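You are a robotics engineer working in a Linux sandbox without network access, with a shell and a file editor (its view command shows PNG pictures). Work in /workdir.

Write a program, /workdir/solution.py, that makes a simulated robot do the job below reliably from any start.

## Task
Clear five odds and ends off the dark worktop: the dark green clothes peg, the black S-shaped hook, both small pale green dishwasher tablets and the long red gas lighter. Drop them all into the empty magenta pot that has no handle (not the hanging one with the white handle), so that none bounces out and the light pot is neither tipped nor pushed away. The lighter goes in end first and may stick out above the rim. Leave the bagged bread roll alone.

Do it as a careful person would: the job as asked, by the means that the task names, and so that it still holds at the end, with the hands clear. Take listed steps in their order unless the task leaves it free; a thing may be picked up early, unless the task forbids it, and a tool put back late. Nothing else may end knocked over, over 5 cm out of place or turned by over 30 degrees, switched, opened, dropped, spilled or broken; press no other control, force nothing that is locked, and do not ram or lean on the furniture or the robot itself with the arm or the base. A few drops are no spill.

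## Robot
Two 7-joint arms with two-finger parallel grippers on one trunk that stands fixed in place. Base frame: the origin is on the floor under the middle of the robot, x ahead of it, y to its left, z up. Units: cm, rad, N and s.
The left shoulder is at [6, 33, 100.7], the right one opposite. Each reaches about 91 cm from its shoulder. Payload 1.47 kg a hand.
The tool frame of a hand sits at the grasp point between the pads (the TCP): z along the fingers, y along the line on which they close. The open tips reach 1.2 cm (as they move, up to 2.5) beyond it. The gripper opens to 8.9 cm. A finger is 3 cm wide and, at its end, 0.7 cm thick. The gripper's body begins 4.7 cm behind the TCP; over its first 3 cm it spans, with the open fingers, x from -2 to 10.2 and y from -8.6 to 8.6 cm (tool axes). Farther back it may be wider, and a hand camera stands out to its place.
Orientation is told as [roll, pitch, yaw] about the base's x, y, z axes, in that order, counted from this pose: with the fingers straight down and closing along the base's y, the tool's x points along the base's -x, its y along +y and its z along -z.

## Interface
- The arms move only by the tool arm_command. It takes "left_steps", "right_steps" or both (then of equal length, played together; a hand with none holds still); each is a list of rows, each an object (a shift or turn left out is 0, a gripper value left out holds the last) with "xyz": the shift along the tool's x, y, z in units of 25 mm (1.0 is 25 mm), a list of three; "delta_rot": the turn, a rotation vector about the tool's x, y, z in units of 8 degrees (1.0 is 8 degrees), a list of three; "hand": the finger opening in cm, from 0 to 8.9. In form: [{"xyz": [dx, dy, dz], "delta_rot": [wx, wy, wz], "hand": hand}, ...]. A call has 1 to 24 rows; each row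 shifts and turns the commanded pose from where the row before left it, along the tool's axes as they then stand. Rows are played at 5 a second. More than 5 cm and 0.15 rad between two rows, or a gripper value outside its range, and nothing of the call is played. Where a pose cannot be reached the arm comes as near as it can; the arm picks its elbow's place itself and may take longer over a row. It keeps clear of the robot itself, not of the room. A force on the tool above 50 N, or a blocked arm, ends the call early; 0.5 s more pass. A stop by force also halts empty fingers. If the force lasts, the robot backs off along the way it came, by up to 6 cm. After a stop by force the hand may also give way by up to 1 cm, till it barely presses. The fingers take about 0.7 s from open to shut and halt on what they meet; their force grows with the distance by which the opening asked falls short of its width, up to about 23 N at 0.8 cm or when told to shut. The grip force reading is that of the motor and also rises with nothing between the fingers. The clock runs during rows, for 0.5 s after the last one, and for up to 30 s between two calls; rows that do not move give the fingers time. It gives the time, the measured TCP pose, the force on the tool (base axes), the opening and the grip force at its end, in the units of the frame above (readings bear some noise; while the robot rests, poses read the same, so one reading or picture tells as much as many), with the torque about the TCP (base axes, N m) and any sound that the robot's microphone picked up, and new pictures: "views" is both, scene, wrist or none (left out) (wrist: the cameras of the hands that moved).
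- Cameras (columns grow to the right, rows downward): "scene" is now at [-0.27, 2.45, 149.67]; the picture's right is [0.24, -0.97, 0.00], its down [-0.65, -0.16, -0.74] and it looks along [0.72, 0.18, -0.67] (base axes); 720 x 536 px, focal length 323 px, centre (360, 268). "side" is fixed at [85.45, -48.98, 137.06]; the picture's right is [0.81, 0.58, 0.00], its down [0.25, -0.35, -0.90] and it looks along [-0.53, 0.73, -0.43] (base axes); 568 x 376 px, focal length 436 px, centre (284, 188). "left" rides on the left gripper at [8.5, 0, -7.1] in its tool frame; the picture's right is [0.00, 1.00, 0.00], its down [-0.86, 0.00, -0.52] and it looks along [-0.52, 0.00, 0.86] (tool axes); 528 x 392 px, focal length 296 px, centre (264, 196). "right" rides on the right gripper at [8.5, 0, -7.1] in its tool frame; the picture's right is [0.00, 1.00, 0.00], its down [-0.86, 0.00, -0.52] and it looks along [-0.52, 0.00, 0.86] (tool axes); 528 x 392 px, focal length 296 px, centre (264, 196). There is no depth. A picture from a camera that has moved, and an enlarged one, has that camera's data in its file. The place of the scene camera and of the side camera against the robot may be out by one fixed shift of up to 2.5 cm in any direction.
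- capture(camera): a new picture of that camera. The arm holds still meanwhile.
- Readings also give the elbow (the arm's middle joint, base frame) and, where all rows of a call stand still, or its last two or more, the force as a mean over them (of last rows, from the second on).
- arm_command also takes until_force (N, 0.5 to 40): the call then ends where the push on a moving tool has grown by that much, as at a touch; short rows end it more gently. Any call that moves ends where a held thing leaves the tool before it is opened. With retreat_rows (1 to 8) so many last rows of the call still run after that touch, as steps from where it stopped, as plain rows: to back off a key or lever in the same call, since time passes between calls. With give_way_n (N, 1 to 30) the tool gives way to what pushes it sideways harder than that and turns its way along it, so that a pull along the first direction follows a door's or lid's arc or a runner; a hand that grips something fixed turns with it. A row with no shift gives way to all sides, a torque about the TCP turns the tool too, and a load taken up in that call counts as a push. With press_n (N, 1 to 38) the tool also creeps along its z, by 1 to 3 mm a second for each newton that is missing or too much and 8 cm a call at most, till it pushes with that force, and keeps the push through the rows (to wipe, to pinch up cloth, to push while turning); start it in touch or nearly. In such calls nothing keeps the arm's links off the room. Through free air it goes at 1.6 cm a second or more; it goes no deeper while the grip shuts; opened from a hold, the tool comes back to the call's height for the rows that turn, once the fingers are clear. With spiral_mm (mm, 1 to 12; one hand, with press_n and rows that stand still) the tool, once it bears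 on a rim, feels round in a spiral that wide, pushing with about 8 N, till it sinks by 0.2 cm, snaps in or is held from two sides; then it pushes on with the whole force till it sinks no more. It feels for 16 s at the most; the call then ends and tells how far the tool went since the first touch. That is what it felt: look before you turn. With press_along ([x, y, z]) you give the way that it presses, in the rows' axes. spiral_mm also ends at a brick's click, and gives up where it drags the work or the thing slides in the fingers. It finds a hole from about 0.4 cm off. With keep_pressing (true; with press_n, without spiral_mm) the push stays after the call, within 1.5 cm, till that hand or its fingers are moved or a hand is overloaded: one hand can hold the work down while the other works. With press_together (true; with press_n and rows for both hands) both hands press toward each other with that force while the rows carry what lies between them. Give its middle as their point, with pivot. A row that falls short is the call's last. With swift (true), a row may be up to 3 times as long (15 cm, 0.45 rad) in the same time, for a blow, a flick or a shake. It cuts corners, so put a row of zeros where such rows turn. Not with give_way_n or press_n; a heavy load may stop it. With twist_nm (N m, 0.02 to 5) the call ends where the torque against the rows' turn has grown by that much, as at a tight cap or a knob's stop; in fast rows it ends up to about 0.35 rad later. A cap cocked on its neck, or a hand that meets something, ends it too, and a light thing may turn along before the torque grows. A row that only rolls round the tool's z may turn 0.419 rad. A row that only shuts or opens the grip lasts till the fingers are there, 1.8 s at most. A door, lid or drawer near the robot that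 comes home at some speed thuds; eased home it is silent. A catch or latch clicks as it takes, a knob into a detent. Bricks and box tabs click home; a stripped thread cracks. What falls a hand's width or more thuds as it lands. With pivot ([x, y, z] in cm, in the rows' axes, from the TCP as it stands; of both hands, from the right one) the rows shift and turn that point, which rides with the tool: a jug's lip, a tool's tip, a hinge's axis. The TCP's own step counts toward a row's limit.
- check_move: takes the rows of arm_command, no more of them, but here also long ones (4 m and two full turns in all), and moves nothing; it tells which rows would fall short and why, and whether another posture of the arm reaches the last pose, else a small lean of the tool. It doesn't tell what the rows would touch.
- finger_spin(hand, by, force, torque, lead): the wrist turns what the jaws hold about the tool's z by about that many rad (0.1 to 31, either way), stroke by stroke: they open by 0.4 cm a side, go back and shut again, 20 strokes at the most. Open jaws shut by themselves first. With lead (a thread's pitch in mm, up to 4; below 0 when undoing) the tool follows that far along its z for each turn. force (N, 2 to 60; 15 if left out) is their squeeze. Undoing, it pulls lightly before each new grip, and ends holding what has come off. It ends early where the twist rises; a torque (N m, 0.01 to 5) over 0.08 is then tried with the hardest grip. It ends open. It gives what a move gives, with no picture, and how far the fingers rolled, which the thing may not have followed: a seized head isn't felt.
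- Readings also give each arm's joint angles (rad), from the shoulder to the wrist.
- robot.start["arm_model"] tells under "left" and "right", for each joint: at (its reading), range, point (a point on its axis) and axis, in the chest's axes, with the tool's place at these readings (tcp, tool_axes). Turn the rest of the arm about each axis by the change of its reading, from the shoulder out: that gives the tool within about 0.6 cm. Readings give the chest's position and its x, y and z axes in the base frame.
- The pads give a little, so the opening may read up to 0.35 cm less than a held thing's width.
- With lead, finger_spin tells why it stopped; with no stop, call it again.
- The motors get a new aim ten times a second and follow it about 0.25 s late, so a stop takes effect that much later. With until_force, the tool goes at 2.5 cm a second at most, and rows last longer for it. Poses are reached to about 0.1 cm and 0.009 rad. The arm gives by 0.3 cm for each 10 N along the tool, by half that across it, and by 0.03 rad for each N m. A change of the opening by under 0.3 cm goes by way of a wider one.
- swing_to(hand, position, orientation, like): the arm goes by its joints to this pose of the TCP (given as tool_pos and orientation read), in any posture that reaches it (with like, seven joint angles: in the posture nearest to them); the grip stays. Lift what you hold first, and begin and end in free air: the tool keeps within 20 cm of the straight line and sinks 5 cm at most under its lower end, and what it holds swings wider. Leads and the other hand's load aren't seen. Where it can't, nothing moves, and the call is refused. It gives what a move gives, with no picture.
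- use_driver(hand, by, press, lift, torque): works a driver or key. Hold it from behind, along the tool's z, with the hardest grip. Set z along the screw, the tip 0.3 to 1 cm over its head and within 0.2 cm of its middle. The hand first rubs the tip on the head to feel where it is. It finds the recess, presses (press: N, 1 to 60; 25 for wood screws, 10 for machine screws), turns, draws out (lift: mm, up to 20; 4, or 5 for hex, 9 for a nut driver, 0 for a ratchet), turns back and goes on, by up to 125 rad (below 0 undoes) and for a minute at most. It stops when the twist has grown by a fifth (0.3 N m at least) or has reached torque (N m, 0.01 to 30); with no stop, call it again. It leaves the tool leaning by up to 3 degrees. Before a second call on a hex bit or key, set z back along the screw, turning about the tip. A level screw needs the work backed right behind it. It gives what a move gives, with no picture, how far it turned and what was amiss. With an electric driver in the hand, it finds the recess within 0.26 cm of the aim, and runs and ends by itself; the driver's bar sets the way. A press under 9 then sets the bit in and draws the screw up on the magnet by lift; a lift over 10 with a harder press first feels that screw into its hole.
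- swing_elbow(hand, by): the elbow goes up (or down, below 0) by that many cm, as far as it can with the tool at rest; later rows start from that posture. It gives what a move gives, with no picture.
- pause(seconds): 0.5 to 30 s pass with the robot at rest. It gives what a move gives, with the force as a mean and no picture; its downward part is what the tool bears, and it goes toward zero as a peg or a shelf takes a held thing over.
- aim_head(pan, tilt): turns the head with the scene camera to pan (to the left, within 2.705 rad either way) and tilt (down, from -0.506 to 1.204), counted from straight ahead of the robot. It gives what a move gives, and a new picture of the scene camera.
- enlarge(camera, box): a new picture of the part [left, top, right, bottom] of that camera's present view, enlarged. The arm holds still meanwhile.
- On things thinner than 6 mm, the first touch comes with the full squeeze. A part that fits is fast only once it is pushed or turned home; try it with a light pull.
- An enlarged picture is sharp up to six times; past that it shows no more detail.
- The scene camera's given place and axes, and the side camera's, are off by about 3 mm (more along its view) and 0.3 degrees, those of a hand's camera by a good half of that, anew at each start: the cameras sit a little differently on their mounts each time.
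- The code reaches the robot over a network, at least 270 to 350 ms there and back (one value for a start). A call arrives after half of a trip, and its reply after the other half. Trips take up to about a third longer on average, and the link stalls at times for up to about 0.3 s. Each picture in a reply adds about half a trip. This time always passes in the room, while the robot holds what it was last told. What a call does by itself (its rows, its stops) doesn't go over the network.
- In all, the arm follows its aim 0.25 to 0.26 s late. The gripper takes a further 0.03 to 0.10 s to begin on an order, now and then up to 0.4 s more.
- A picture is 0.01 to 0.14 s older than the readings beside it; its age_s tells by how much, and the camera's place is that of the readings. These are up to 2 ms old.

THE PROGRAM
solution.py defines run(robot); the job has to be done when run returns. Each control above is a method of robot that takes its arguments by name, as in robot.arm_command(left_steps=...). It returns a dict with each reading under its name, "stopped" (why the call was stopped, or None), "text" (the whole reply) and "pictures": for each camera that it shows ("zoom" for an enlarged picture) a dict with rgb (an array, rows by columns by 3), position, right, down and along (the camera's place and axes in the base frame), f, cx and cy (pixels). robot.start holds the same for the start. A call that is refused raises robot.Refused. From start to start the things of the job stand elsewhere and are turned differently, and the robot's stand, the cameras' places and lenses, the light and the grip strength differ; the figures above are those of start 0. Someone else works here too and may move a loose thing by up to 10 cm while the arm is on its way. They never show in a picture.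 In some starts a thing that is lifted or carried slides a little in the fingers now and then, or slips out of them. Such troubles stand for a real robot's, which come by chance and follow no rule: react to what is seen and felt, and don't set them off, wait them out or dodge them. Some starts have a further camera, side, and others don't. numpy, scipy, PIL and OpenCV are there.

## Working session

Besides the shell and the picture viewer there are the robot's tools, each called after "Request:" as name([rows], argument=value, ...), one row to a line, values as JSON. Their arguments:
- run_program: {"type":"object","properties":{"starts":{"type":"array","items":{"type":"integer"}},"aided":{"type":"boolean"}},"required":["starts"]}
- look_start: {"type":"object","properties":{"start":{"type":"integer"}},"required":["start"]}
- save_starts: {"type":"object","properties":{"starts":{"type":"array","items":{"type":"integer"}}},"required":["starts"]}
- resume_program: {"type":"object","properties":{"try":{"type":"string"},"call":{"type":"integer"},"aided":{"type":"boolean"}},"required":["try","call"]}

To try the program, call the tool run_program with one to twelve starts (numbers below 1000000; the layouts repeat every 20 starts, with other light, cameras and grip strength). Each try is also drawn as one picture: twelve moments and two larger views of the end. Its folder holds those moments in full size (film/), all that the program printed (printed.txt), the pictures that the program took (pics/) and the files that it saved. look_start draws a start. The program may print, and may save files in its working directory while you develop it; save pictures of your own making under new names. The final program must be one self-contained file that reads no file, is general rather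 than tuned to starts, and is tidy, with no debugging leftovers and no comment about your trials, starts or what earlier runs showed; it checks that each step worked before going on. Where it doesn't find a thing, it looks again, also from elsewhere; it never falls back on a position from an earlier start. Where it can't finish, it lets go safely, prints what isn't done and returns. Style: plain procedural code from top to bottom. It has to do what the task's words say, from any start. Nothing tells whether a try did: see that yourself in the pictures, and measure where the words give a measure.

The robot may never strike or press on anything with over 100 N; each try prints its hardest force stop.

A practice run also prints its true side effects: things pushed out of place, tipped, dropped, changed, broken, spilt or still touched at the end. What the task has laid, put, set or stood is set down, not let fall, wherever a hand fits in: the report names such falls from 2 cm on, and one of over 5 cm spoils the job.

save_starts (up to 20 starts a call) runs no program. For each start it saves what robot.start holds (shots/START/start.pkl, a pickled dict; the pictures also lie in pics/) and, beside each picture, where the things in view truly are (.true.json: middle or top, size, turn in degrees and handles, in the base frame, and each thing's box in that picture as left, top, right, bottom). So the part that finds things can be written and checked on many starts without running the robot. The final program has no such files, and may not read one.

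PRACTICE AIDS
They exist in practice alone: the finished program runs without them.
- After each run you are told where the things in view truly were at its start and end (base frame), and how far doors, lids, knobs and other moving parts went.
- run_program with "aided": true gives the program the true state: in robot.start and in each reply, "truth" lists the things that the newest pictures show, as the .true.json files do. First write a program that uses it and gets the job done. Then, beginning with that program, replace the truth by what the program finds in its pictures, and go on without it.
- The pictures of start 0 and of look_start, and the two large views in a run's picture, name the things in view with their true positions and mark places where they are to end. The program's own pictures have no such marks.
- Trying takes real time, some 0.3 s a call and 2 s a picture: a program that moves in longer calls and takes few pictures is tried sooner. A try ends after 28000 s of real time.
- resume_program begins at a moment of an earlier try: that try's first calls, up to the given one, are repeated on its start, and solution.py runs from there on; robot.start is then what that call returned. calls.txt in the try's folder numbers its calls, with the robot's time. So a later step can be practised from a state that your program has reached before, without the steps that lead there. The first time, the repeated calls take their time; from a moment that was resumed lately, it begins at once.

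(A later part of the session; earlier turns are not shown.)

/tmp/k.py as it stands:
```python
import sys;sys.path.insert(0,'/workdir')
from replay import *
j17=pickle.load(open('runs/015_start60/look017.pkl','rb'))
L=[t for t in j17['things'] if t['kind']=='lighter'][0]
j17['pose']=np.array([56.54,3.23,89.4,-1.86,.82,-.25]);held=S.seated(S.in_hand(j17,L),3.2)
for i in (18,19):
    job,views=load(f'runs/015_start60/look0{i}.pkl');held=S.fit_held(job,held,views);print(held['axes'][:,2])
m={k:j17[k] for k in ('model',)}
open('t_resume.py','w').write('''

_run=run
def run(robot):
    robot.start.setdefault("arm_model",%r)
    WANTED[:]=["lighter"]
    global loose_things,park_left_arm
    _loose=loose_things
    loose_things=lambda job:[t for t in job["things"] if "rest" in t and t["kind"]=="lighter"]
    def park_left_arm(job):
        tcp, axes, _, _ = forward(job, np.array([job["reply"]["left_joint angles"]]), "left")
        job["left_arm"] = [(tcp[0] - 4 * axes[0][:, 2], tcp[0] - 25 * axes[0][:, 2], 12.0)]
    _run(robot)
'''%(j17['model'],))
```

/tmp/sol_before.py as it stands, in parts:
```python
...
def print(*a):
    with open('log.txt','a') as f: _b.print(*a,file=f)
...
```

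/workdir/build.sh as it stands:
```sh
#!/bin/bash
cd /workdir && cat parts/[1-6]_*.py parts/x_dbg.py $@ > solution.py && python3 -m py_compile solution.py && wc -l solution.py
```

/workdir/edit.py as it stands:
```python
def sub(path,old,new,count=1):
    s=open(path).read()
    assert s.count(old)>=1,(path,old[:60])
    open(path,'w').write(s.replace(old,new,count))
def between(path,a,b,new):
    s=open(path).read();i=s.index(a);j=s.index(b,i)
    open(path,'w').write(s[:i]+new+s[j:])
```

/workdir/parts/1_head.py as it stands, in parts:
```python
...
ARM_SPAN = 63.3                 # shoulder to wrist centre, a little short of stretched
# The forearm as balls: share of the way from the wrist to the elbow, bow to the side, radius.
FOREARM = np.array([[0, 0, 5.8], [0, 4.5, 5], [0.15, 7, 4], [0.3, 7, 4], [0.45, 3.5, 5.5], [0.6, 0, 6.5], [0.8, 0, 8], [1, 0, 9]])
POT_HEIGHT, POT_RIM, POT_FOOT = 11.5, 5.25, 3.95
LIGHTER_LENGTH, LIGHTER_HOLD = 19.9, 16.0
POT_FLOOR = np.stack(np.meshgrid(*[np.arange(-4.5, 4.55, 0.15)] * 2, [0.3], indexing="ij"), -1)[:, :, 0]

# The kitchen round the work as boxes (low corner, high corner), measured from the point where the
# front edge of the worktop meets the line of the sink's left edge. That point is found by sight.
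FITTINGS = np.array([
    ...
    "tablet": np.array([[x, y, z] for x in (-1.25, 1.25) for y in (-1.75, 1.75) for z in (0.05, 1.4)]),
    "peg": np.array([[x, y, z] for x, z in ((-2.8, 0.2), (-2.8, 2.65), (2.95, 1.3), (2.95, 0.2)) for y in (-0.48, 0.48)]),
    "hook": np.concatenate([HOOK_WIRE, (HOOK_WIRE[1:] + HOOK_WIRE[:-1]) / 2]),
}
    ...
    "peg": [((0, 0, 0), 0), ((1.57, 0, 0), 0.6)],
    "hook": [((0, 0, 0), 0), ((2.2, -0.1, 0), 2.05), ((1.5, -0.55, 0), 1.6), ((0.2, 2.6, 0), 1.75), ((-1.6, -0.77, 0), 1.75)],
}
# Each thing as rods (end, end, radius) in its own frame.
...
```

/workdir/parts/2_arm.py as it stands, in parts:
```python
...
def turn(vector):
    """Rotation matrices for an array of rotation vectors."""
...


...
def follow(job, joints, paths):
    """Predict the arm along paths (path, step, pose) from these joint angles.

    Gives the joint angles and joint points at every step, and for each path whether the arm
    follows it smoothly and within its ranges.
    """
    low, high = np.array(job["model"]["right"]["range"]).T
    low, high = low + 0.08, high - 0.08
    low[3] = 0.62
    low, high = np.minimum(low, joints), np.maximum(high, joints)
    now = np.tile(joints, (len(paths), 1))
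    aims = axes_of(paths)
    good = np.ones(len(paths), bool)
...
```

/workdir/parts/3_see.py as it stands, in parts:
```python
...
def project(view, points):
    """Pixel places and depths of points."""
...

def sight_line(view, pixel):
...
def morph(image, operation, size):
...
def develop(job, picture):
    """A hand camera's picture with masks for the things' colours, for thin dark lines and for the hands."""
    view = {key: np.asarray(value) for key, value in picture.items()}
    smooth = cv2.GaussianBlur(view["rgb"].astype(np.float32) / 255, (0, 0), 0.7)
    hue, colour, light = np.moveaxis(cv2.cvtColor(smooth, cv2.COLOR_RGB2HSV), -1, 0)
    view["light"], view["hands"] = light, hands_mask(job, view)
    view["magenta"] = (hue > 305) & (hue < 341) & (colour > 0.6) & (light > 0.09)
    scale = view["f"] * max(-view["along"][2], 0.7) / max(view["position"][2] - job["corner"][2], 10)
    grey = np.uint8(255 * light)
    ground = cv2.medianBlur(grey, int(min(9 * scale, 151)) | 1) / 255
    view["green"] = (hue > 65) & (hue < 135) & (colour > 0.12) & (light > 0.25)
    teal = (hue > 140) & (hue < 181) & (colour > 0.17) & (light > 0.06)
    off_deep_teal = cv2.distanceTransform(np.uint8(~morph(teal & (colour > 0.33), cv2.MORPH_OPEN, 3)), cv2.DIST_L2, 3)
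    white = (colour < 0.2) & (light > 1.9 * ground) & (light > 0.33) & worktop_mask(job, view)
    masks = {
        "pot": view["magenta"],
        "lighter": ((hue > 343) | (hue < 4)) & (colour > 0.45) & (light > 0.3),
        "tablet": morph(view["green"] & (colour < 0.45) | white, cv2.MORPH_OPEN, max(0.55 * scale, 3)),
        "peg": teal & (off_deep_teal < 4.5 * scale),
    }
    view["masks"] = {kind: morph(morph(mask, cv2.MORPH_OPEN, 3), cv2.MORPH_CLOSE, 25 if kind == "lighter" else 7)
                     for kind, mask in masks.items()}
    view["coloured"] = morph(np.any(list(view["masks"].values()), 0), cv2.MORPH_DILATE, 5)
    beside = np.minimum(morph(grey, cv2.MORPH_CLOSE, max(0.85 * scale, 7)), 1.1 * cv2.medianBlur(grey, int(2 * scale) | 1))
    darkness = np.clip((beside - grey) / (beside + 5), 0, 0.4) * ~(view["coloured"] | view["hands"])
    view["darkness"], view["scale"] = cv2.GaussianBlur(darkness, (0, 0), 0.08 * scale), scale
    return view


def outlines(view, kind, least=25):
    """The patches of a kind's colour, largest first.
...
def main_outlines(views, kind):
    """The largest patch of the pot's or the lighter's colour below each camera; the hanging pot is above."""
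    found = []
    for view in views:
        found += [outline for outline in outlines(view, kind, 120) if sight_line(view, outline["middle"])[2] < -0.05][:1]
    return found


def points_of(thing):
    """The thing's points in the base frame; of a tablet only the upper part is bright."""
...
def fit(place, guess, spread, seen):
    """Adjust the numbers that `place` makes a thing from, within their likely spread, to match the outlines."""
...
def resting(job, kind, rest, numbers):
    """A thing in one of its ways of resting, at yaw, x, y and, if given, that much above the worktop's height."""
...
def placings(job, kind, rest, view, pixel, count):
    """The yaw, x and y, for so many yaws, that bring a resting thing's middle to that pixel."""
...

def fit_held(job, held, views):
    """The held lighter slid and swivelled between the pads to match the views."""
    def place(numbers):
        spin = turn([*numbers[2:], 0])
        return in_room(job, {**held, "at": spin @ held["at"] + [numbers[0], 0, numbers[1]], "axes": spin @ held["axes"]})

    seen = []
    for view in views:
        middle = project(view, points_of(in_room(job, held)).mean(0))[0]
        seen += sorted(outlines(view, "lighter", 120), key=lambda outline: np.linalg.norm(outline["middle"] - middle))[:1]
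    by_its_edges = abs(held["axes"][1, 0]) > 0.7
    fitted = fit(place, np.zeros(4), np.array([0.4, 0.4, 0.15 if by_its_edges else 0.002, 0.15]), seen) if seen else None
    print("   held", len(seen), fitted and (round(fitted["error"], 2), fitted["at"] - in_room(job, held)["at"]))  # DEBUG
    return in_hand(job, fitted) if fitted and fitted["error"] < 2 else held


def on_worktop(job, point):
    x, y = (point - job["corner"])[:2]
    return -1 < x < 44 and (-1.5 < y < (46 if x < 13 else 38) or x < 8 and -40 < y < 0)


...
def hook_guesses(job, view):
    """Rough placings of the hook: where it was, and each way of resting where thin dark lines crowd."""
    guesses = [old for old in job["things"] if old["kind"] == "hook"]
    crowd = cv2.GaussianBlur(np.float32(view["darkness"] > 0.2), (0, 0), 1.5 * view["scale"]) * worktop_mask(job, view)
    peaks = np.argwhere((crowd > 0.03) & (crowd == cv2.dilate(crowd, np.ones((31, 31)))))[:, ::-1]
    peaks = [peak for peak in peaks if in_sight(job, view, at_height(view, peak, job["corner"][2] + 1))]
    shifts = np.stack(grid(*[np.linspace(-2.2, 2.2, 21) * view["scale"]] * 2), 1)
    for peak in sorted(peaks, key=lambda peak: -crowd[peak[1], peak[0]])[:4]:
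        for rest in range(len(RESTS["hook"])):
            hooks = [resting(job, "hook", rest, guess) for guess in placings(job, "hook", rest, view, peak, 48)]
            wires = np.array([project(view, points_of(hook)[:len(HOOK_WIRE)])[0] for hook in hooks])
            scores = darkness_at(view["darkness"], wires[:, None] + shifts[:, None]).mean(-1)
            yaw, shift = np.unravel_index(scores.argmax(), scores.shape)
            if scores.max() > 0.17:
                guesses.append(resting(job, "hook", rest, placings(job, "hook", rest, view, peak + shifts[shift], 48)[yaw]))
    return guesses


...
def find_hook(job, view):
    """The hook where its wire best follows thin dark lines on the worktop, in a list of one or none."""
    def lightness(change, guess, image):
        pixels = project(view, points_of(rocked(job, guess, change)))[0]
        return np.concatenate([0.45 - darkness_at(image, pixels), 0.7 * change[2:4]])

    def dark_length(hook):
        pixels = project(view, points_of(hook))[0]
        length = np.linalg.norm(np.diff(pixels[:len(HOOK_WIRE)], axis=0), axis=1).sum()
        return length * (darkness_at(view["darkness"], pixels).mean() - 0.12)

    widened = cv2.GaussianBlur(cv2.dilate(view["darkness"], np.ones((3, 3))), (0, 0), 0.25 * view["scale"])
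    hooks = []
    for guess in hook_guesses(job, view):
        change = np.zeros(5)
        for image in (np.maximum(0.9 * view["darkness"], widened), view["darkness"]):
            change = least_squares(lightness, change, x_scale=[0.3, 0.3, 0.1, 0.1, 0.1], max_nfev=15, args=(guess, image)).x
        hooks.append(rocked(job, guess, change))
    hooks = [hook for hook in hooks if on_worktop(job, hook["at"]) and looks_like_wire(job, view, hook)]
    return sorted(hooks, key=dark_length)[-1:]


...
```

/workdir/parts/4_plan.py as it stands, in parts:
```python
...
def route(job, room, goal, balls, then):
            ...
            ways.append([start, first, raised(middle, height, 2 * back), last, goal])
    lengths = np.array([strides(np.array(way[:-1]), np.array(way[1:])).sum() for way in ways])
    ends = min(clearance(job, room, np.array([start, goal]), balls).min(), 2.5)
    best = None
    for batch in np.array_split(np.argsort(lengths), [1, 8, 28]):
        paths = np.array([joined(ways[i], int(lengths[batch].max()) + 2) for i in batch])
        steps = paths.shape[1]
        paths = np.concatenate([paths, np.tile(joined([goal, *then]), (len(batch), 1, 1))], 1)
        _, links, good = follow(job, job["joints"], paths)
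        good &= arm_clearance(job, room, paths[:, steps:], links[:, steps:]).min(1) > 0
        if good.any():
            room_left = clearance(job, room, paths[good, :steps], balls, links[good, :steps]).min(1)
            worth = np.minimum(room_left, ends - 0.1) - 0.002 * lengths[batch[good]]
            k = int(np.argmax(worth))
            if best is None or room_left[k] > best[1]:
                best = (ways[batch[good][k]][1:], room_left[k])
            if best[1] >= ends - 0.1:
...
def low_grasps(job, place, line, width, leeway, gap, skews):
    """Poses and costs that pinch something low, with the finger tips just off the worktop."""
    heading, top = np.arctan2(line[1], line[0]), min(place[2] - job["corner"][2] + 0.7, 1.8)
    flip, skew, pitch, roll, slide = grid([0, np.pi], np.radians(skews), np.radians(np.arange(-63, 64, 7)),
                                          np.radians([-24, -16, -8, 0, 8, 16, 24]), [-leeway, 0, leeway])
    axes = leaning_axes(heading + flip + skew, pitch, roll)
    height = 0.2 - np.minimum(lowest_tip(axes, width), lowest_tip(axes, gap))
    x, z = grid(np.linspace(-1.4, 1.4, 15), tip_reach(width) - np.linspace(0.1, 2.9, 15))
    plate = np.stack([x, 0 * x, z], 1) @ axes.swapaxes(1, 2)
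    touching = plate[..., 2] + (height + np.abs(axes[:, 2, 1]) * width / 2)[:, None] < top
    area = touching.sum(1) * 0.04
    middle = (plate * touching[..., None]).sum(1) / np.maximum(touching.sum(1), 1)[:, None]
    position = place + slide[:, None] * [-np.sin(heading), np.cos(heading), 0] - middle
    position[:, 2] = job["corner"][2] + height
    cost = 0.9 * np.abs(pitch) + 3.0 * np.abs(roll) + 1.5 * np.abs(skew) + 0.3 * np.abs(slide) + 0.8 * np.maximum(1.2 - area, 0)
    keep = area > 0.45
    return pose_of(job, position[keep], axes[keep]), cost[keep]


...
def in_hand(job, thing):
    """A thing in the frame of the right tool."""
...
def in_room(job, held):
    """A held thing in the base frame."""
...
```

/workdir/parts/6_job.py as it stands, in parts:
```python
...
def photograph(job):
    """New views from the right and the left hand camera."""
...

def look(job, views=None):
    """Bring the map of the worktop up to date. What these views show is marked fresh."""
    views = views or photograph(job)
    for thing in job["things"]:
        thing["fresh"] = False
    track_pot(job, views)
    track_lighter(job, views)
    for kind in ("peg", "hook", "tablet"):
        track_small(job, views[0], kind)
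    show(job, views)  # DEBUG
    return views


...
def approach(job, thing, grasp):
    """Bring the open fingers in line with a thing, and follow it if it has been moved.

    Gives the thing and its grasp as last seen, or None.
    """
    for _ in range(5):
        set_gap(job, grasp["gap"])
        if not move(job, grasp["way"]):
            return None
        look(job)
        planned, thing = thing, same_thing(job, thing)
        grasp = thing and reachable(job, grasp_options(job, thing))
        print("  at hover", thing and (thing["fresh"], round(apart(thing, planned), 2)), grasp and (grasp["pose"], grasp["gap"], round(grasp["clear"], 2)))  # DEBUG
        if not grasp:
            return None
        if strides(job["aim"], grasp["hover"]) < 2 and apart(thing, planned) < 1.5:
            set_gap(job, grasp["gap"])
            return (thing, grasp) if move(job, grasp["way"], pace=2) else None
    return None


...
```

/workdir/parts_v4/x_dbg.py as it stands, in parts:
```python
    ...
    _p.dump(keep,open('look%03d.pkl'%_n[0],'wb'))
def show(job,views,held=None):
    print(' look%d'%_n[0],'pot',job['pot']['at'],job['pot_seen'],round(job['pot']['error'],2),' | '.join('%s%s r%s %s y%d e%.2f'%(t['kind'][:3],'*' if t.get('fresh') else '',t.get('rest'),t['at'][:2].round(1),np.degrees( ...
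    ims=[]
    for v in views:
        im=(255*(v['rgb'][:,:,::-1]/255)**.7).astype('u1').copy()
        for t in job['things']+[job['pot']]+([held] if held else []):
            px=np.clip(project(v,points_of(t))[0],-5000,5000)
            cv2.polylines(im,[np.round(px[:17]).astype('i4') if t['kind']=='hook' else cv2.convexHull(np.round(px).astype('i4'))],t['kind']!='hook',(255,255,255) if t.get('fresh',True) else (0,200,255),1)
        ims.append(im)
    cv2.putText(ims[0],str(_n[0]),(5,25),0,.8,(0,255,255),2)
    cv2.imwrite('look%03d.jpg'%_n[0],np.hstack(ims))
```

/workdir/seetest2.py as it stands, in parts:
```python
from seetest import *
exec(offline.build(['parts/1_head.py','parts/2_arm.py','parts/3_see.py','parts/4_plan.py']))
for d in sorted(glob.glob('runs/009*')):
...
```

View /tmp/m.jpg

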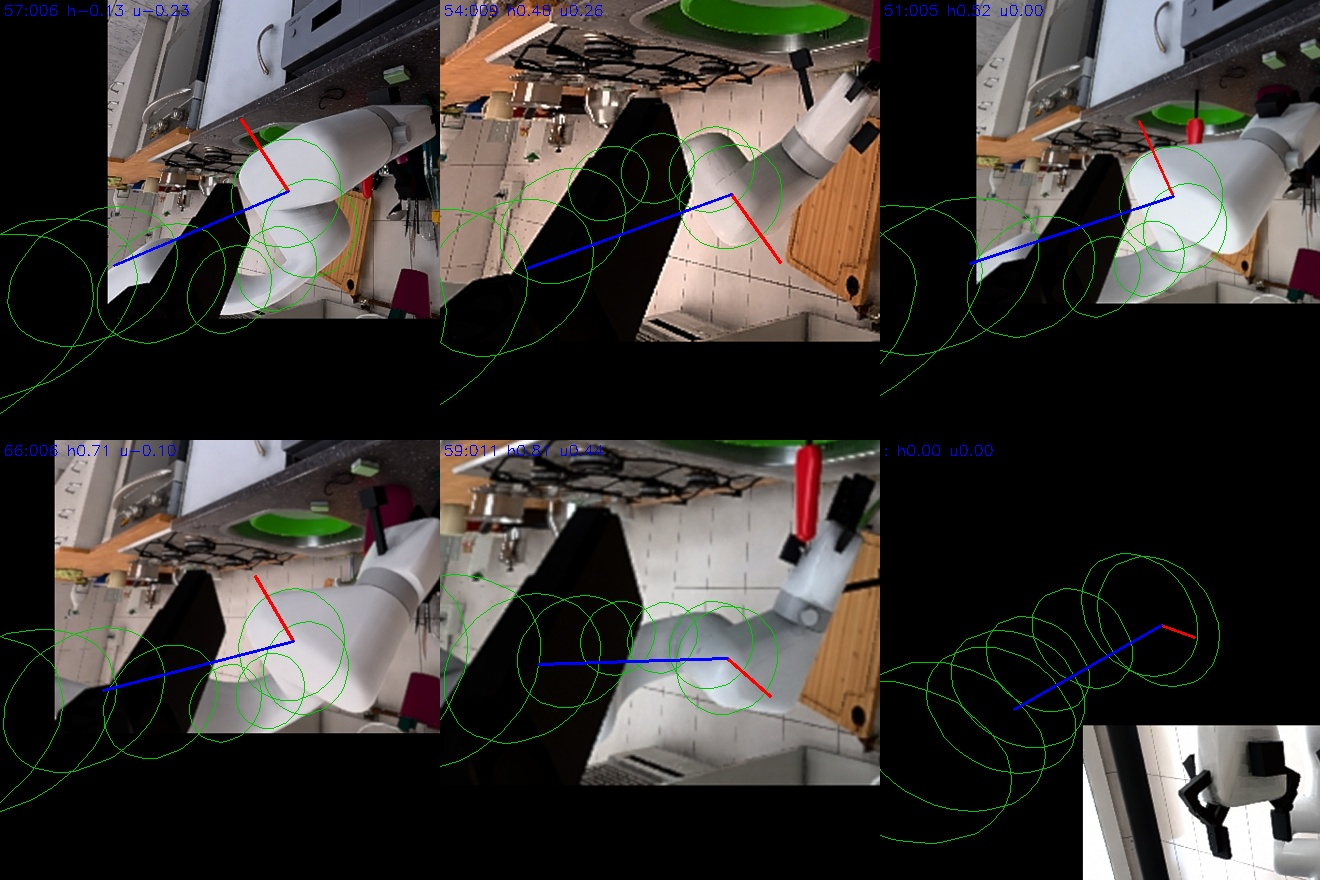

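```bash
cd /workdir && cat > final.sh <<'E'
#!/bin/bash
cd /workdir && cat parts/[1-6]_*.py | grep -v '# DEBUG$' | sed 's/\bsay(/print(/' | python3 -c "
import sys,re
s=sys.stdin.read()
s=re.sub(r'\n+(# -{20,})',r'\n\n\n\1',s);s=re.sub(r'\n{4,}','\n\n\n',s)
open('${1:-solution.py}','w').write(s.rstrip()+'\n')" && python3 -m py_compile ${1:-solution.py} && wc -l ${1:-solution.py}
E
chmod +x final.sh; ./build.sh; ./final.sh /tmp/final.py; grep -n 'fresh\|"clear"\|"score"\|trace' /tmp/final.py | cut -c1-170; awk 'length>120{print FNR": "length}' /tmp/final.py | tr '\n' ' '; python3 -m pyflakes /tmp/final.py 2>&1 | head; python3 - <<'E'
import ast,re
s=open('/tmp/final.py').read();t=ast.parse(s)
for n in t.body:
    names=[n.name] if isinstance(n,ast.FunctionDef) else [x.id for x in ast.walk(n) if isinstance(x,ast.Name) and isinstance(x.ctx,ast.Store)] if isinstance(n,ast.Assign) else []
    for k in names:
        if len(re.findall(r'\b'+k+r'\b',s))<2: print('unused',k)
E
```

```text
1395 solution.py
1352 /tmp/final.py
168:    trace, links = [], []
181:        trace.append(now)
183:    return np.stack(trace, 1), np.stack(links, 1), good
746:    return [{"pose": poses[order[k]], "hover": hovers[order[k]], "score": score[k], "clear": least[k]} for k in np.argsort(-score)]
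826:    return sorted(options, key=lambda option: -option["score"])
994:    fresh = fit_resting(job, kind, seen)
996:    return fresh if fresh["error"] < 1.3 and clear > 14 else None
1031:        job["things"] = [thing for thing in job["things"] if thing is not old] + ([{**new, "fresh": True}] if new else [])
1040:    job["things"] = kept + [{**new, "fresh": True} for new in found]
1061:    """Bring the map of the worktop up to date. What these views show is marked fresh."""
1064:        thing["fresh"] = False
22: 130 62: 122 71: 126 328: 123 363: 121 441: 121 446: 122 448: 121 491: 124 522: 124 746: 131 787: 128 1031: 122 
python3.13: No module named pyflakes
```

```bash
cd /workdir && grep -n "look(job, \|follow(\|\.get(\"gap\"" parts/[1-6]*.py | cut -c1-140; cat > /tmp/e.py <<'E'
from edit import *
p='parts/1_head.py'
sub(p,'''FOREARM = np.array([[0, 0, 5.8], [0, 4.5, 5], [0.15, 7, 4], [0.3, 7, 4], [0.45, 3.5, 5.5], [0.6, 0, 6.5], [0.8, 0, 8], [1, 0, 9]])
''','')
sub(p,'''# The forearm as balls: share of the way from the wrist to the elbow, bow to the side, radius.
''','')
sub(p,'''
# The kitchen round''','''
# The forearm as balls: share of the way from the wrist to the elbow, bow to the side, radius.
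FOREARM = np.array([[0, 0, 5.8], [0, 4.5, 5], [0.15, 7, 4], [0.3, 7, 4], [0.45, 3.5, 5.5],
                    [0.6, 0, 6.5], [0.8, 0, 8], [1, 0, 9]])

# The kitchen round''')
sub(p,'''    "peg": np.array([[x, y, z] for x, z in ((-2.8, 0.2), (-2.8, 2.65), (2.95, 1.3), (2.95, 0.2)) for y in (-0.48, 0.48)]),''',
'''    "peg": np.array([[x, y, z] for x, z in ((-2.8, 0.2), (-2.8, 2.65), (2.95, 1.3), (2.95, 0.2))
                     for y in (-0.48, 0.48)]),''')
sub(p,'''((1.5, -0.55, 0), 1.6), ((0.2''','''((1.5, -0.55, 0), 1.6),
             ((0.2''')
p='parts/2_arm.py'
sub(p,'''    Gives the joint angles and joint points at every step, and for each path whether the arm
    follows it smoothly and within its ranges.''','''    Gives the joint points at every step, and for each path whether the arm follows it smoothly
    and within its ranges.''')
sub(p,'trace, links = [], []','links = []')
sub(p,'''        trace.append(now)
''','')
sub(p,'return np.stack(trace, 1), np.stack(links, 1), good','return np.stack(links, 1), good')
p='parts/3_see.py'
sub(p,'''    beside = np.minimum(morph(grey, cv2.MORPH_CLOSE, max(0.85 * scale, 7)), 1.1 * cv2.medianBlur(grey, int(2 * scale) | 1))
''','''    bridged = morph(grey, cv2.MORPH_CLOSE, max(0.85 * scale, 7))
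    beside = np.minimum(bridged, 1.1 * cv2.medianBlur(grey, int(2 * scale) | 1))
''')
sub(p,'''        found += [outline for outline in outlines(view, kind, 120) if sight_line(view, outline["middle"])[2] < -0.05][:1]
''','''        found += [outline for outline in outlines(view, kind, 120)
                  if sight_line(view, outline["middle"])[2] < -0.05][:1]
''')
between(p,'def fit_held','def on_worktop','''def fit_held(job, held, views):
    """The held lighter slid and swivelled between the pads to match the views."""
    def place(numbers):
        spin, slide = turn([*numbers[2:], 0]), [numbers[0], 0, numbers[1]]
        return in_room(job, {**held, "at": spin @ held["at"] + slide, "axes": spin @ held["axes"]})

    seen = []
    for view in views:
        middle = project(view, points_of(in_room(job, held)).mean(0))[0]
        patches = outlines(view, "lighter", 120)
        seen += sorted(patches, key=lambda outline: np.linalg.norm(outline["middle"] - middle))[:1]
    by_its_edges = abs(held["axes"][1, 0]) > 0.7
    spread = np.array([0.4, 0.4, 0.15 if by_its_edges else 0.002, 0.15])
    fitted = fit(place, np.zeros(4), spread, seen) if seen else None
    print("   held", len(seen), fitted and (round(fitted["error"], 2), fitted["at"] - in_room(job, held)["at"]))  # DEBUG
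    return in_hand(job, fitted) if fitted and fitted["error"] < 2 else held


''')
sub(p,'''                guesses.append(resting(job, "hook", rest, placings(job, "hook", rest, view, peak + shifts[shift], 48)[yaw]))
''','''                best = placings(job, "hook", rest, view, peak + shifts[shift], 48)[yaw]
                guesses.append(resting(job, "hook", rest, best))
''')
sub(p,'''            change = least_squares(lightness, change, x_scale=[0.3, 0.3, 0.1, 0.1, 0.1], max_nfev=15, args=(guess, image)).x
''','''            change = least_squares(lightness, change, args=(guess, image),
                                   x_scale=[0.3, 0.3, 0.1, 0.1, 0.1], max_nfev=15).x
''')
p='parts/4_plan.py'
sub(p,'_, links, good = follow','links, good = follow')
sub(p,'''    return [{"pose": poses[order[k]], "hover": hovers[order[k]], "score": score[k], "clear": least[k]} for k in np.argsort(-score)]
''','''    return [{"pose": poses[order[k]], "hover": hovers[order[k]], "score": score[k], "clear": least[k]} for k in np.argsort(-score)]  # DEBUG
    return [{"pose": poses[order[k]], "hover": hovers[order[k]], "score": score[k]} for k in np.argsort(-score)]
''')
sub(p,'''    cost = 0.9 * np.abs(pitch) + 3.0 * np.abs(roll) + 1.5 * np.abs(skew) + 0.3 * np.abs(slide) + 0.8 * np.maximum(1.2 - area, 0)
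''','''    cost = 0.9 * np.abs(pitch) + 3.0 * np.abs(roll) + 1.5 * np.abs(skew) + 0.3 * np.abs(slide)
    cost += 0.8 * np.maximum(1.2 - area, 0)
''')
p='parts/6_job.py'
sub(p,'([{**new, "fresh": True}] if new else [])','([new] if new else [])')
sub(p,'kept + [{**new, "fresh": True} for new in found]','kept + found')
sub(p,'''def look(job, views=None):
    """Bring the map of the worktop up to date. What these views show is marked fresh."""
    views = views or photograph(job)
    for thing in job["things"]:
        thing["fresh"] = False
''','''def look(job):
    """Take new views and bring the map of the worktop up to date."""
    views = photograph(job)
    job["old"] = list(job["things"])  # DEBUG
''')
sub(p,'(thing["fresh"], round(','(all(thing is not o for o in job["old"]), round(')
p='parts/x_dbg.py'
sub(p,"def show(job,views,held=None):\n","def show(job,views,held=None):\n    fresh=lambda t:all(t is not o for o in job.get('old',[]))\n")
sub(p,"t.get('fresh') else","fresh(t) else")
sub(p,"t.get('fresh',True)","fresh(t)")
E
PYTHONPATH=. python3 /tmp/e.py; ./build.sh; ./final.sh /tmp/final.py;  awk 'length>120{print FNR": "$0}' /tmp/final.py; python3 /tmp/k.py
```

```text
parts/2_arm.py:58:def follow(job, joints, paths):
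parts/4_plan.py:115:        _, links, good = follow(job, job["joints"], paths)
parts/4_plan.py:164:            balls = np.concatenate([hand_balls(option.get("gap", job["reply"]["right_finger_gap"])), load])
parts/6_job.py:92:def look(job, views=None):
1406 solution.py
1360 /tmp/final.py
   held 2 (np.float64(1.45), array([ 1.09,  0.54, -0.89]))
[ 0.75 -0.12  0.64]
   held 2 (np.float64(1.29), array([1.91, 0.71, 0.71]))
[ 0.79 -0.18  0.58]
```

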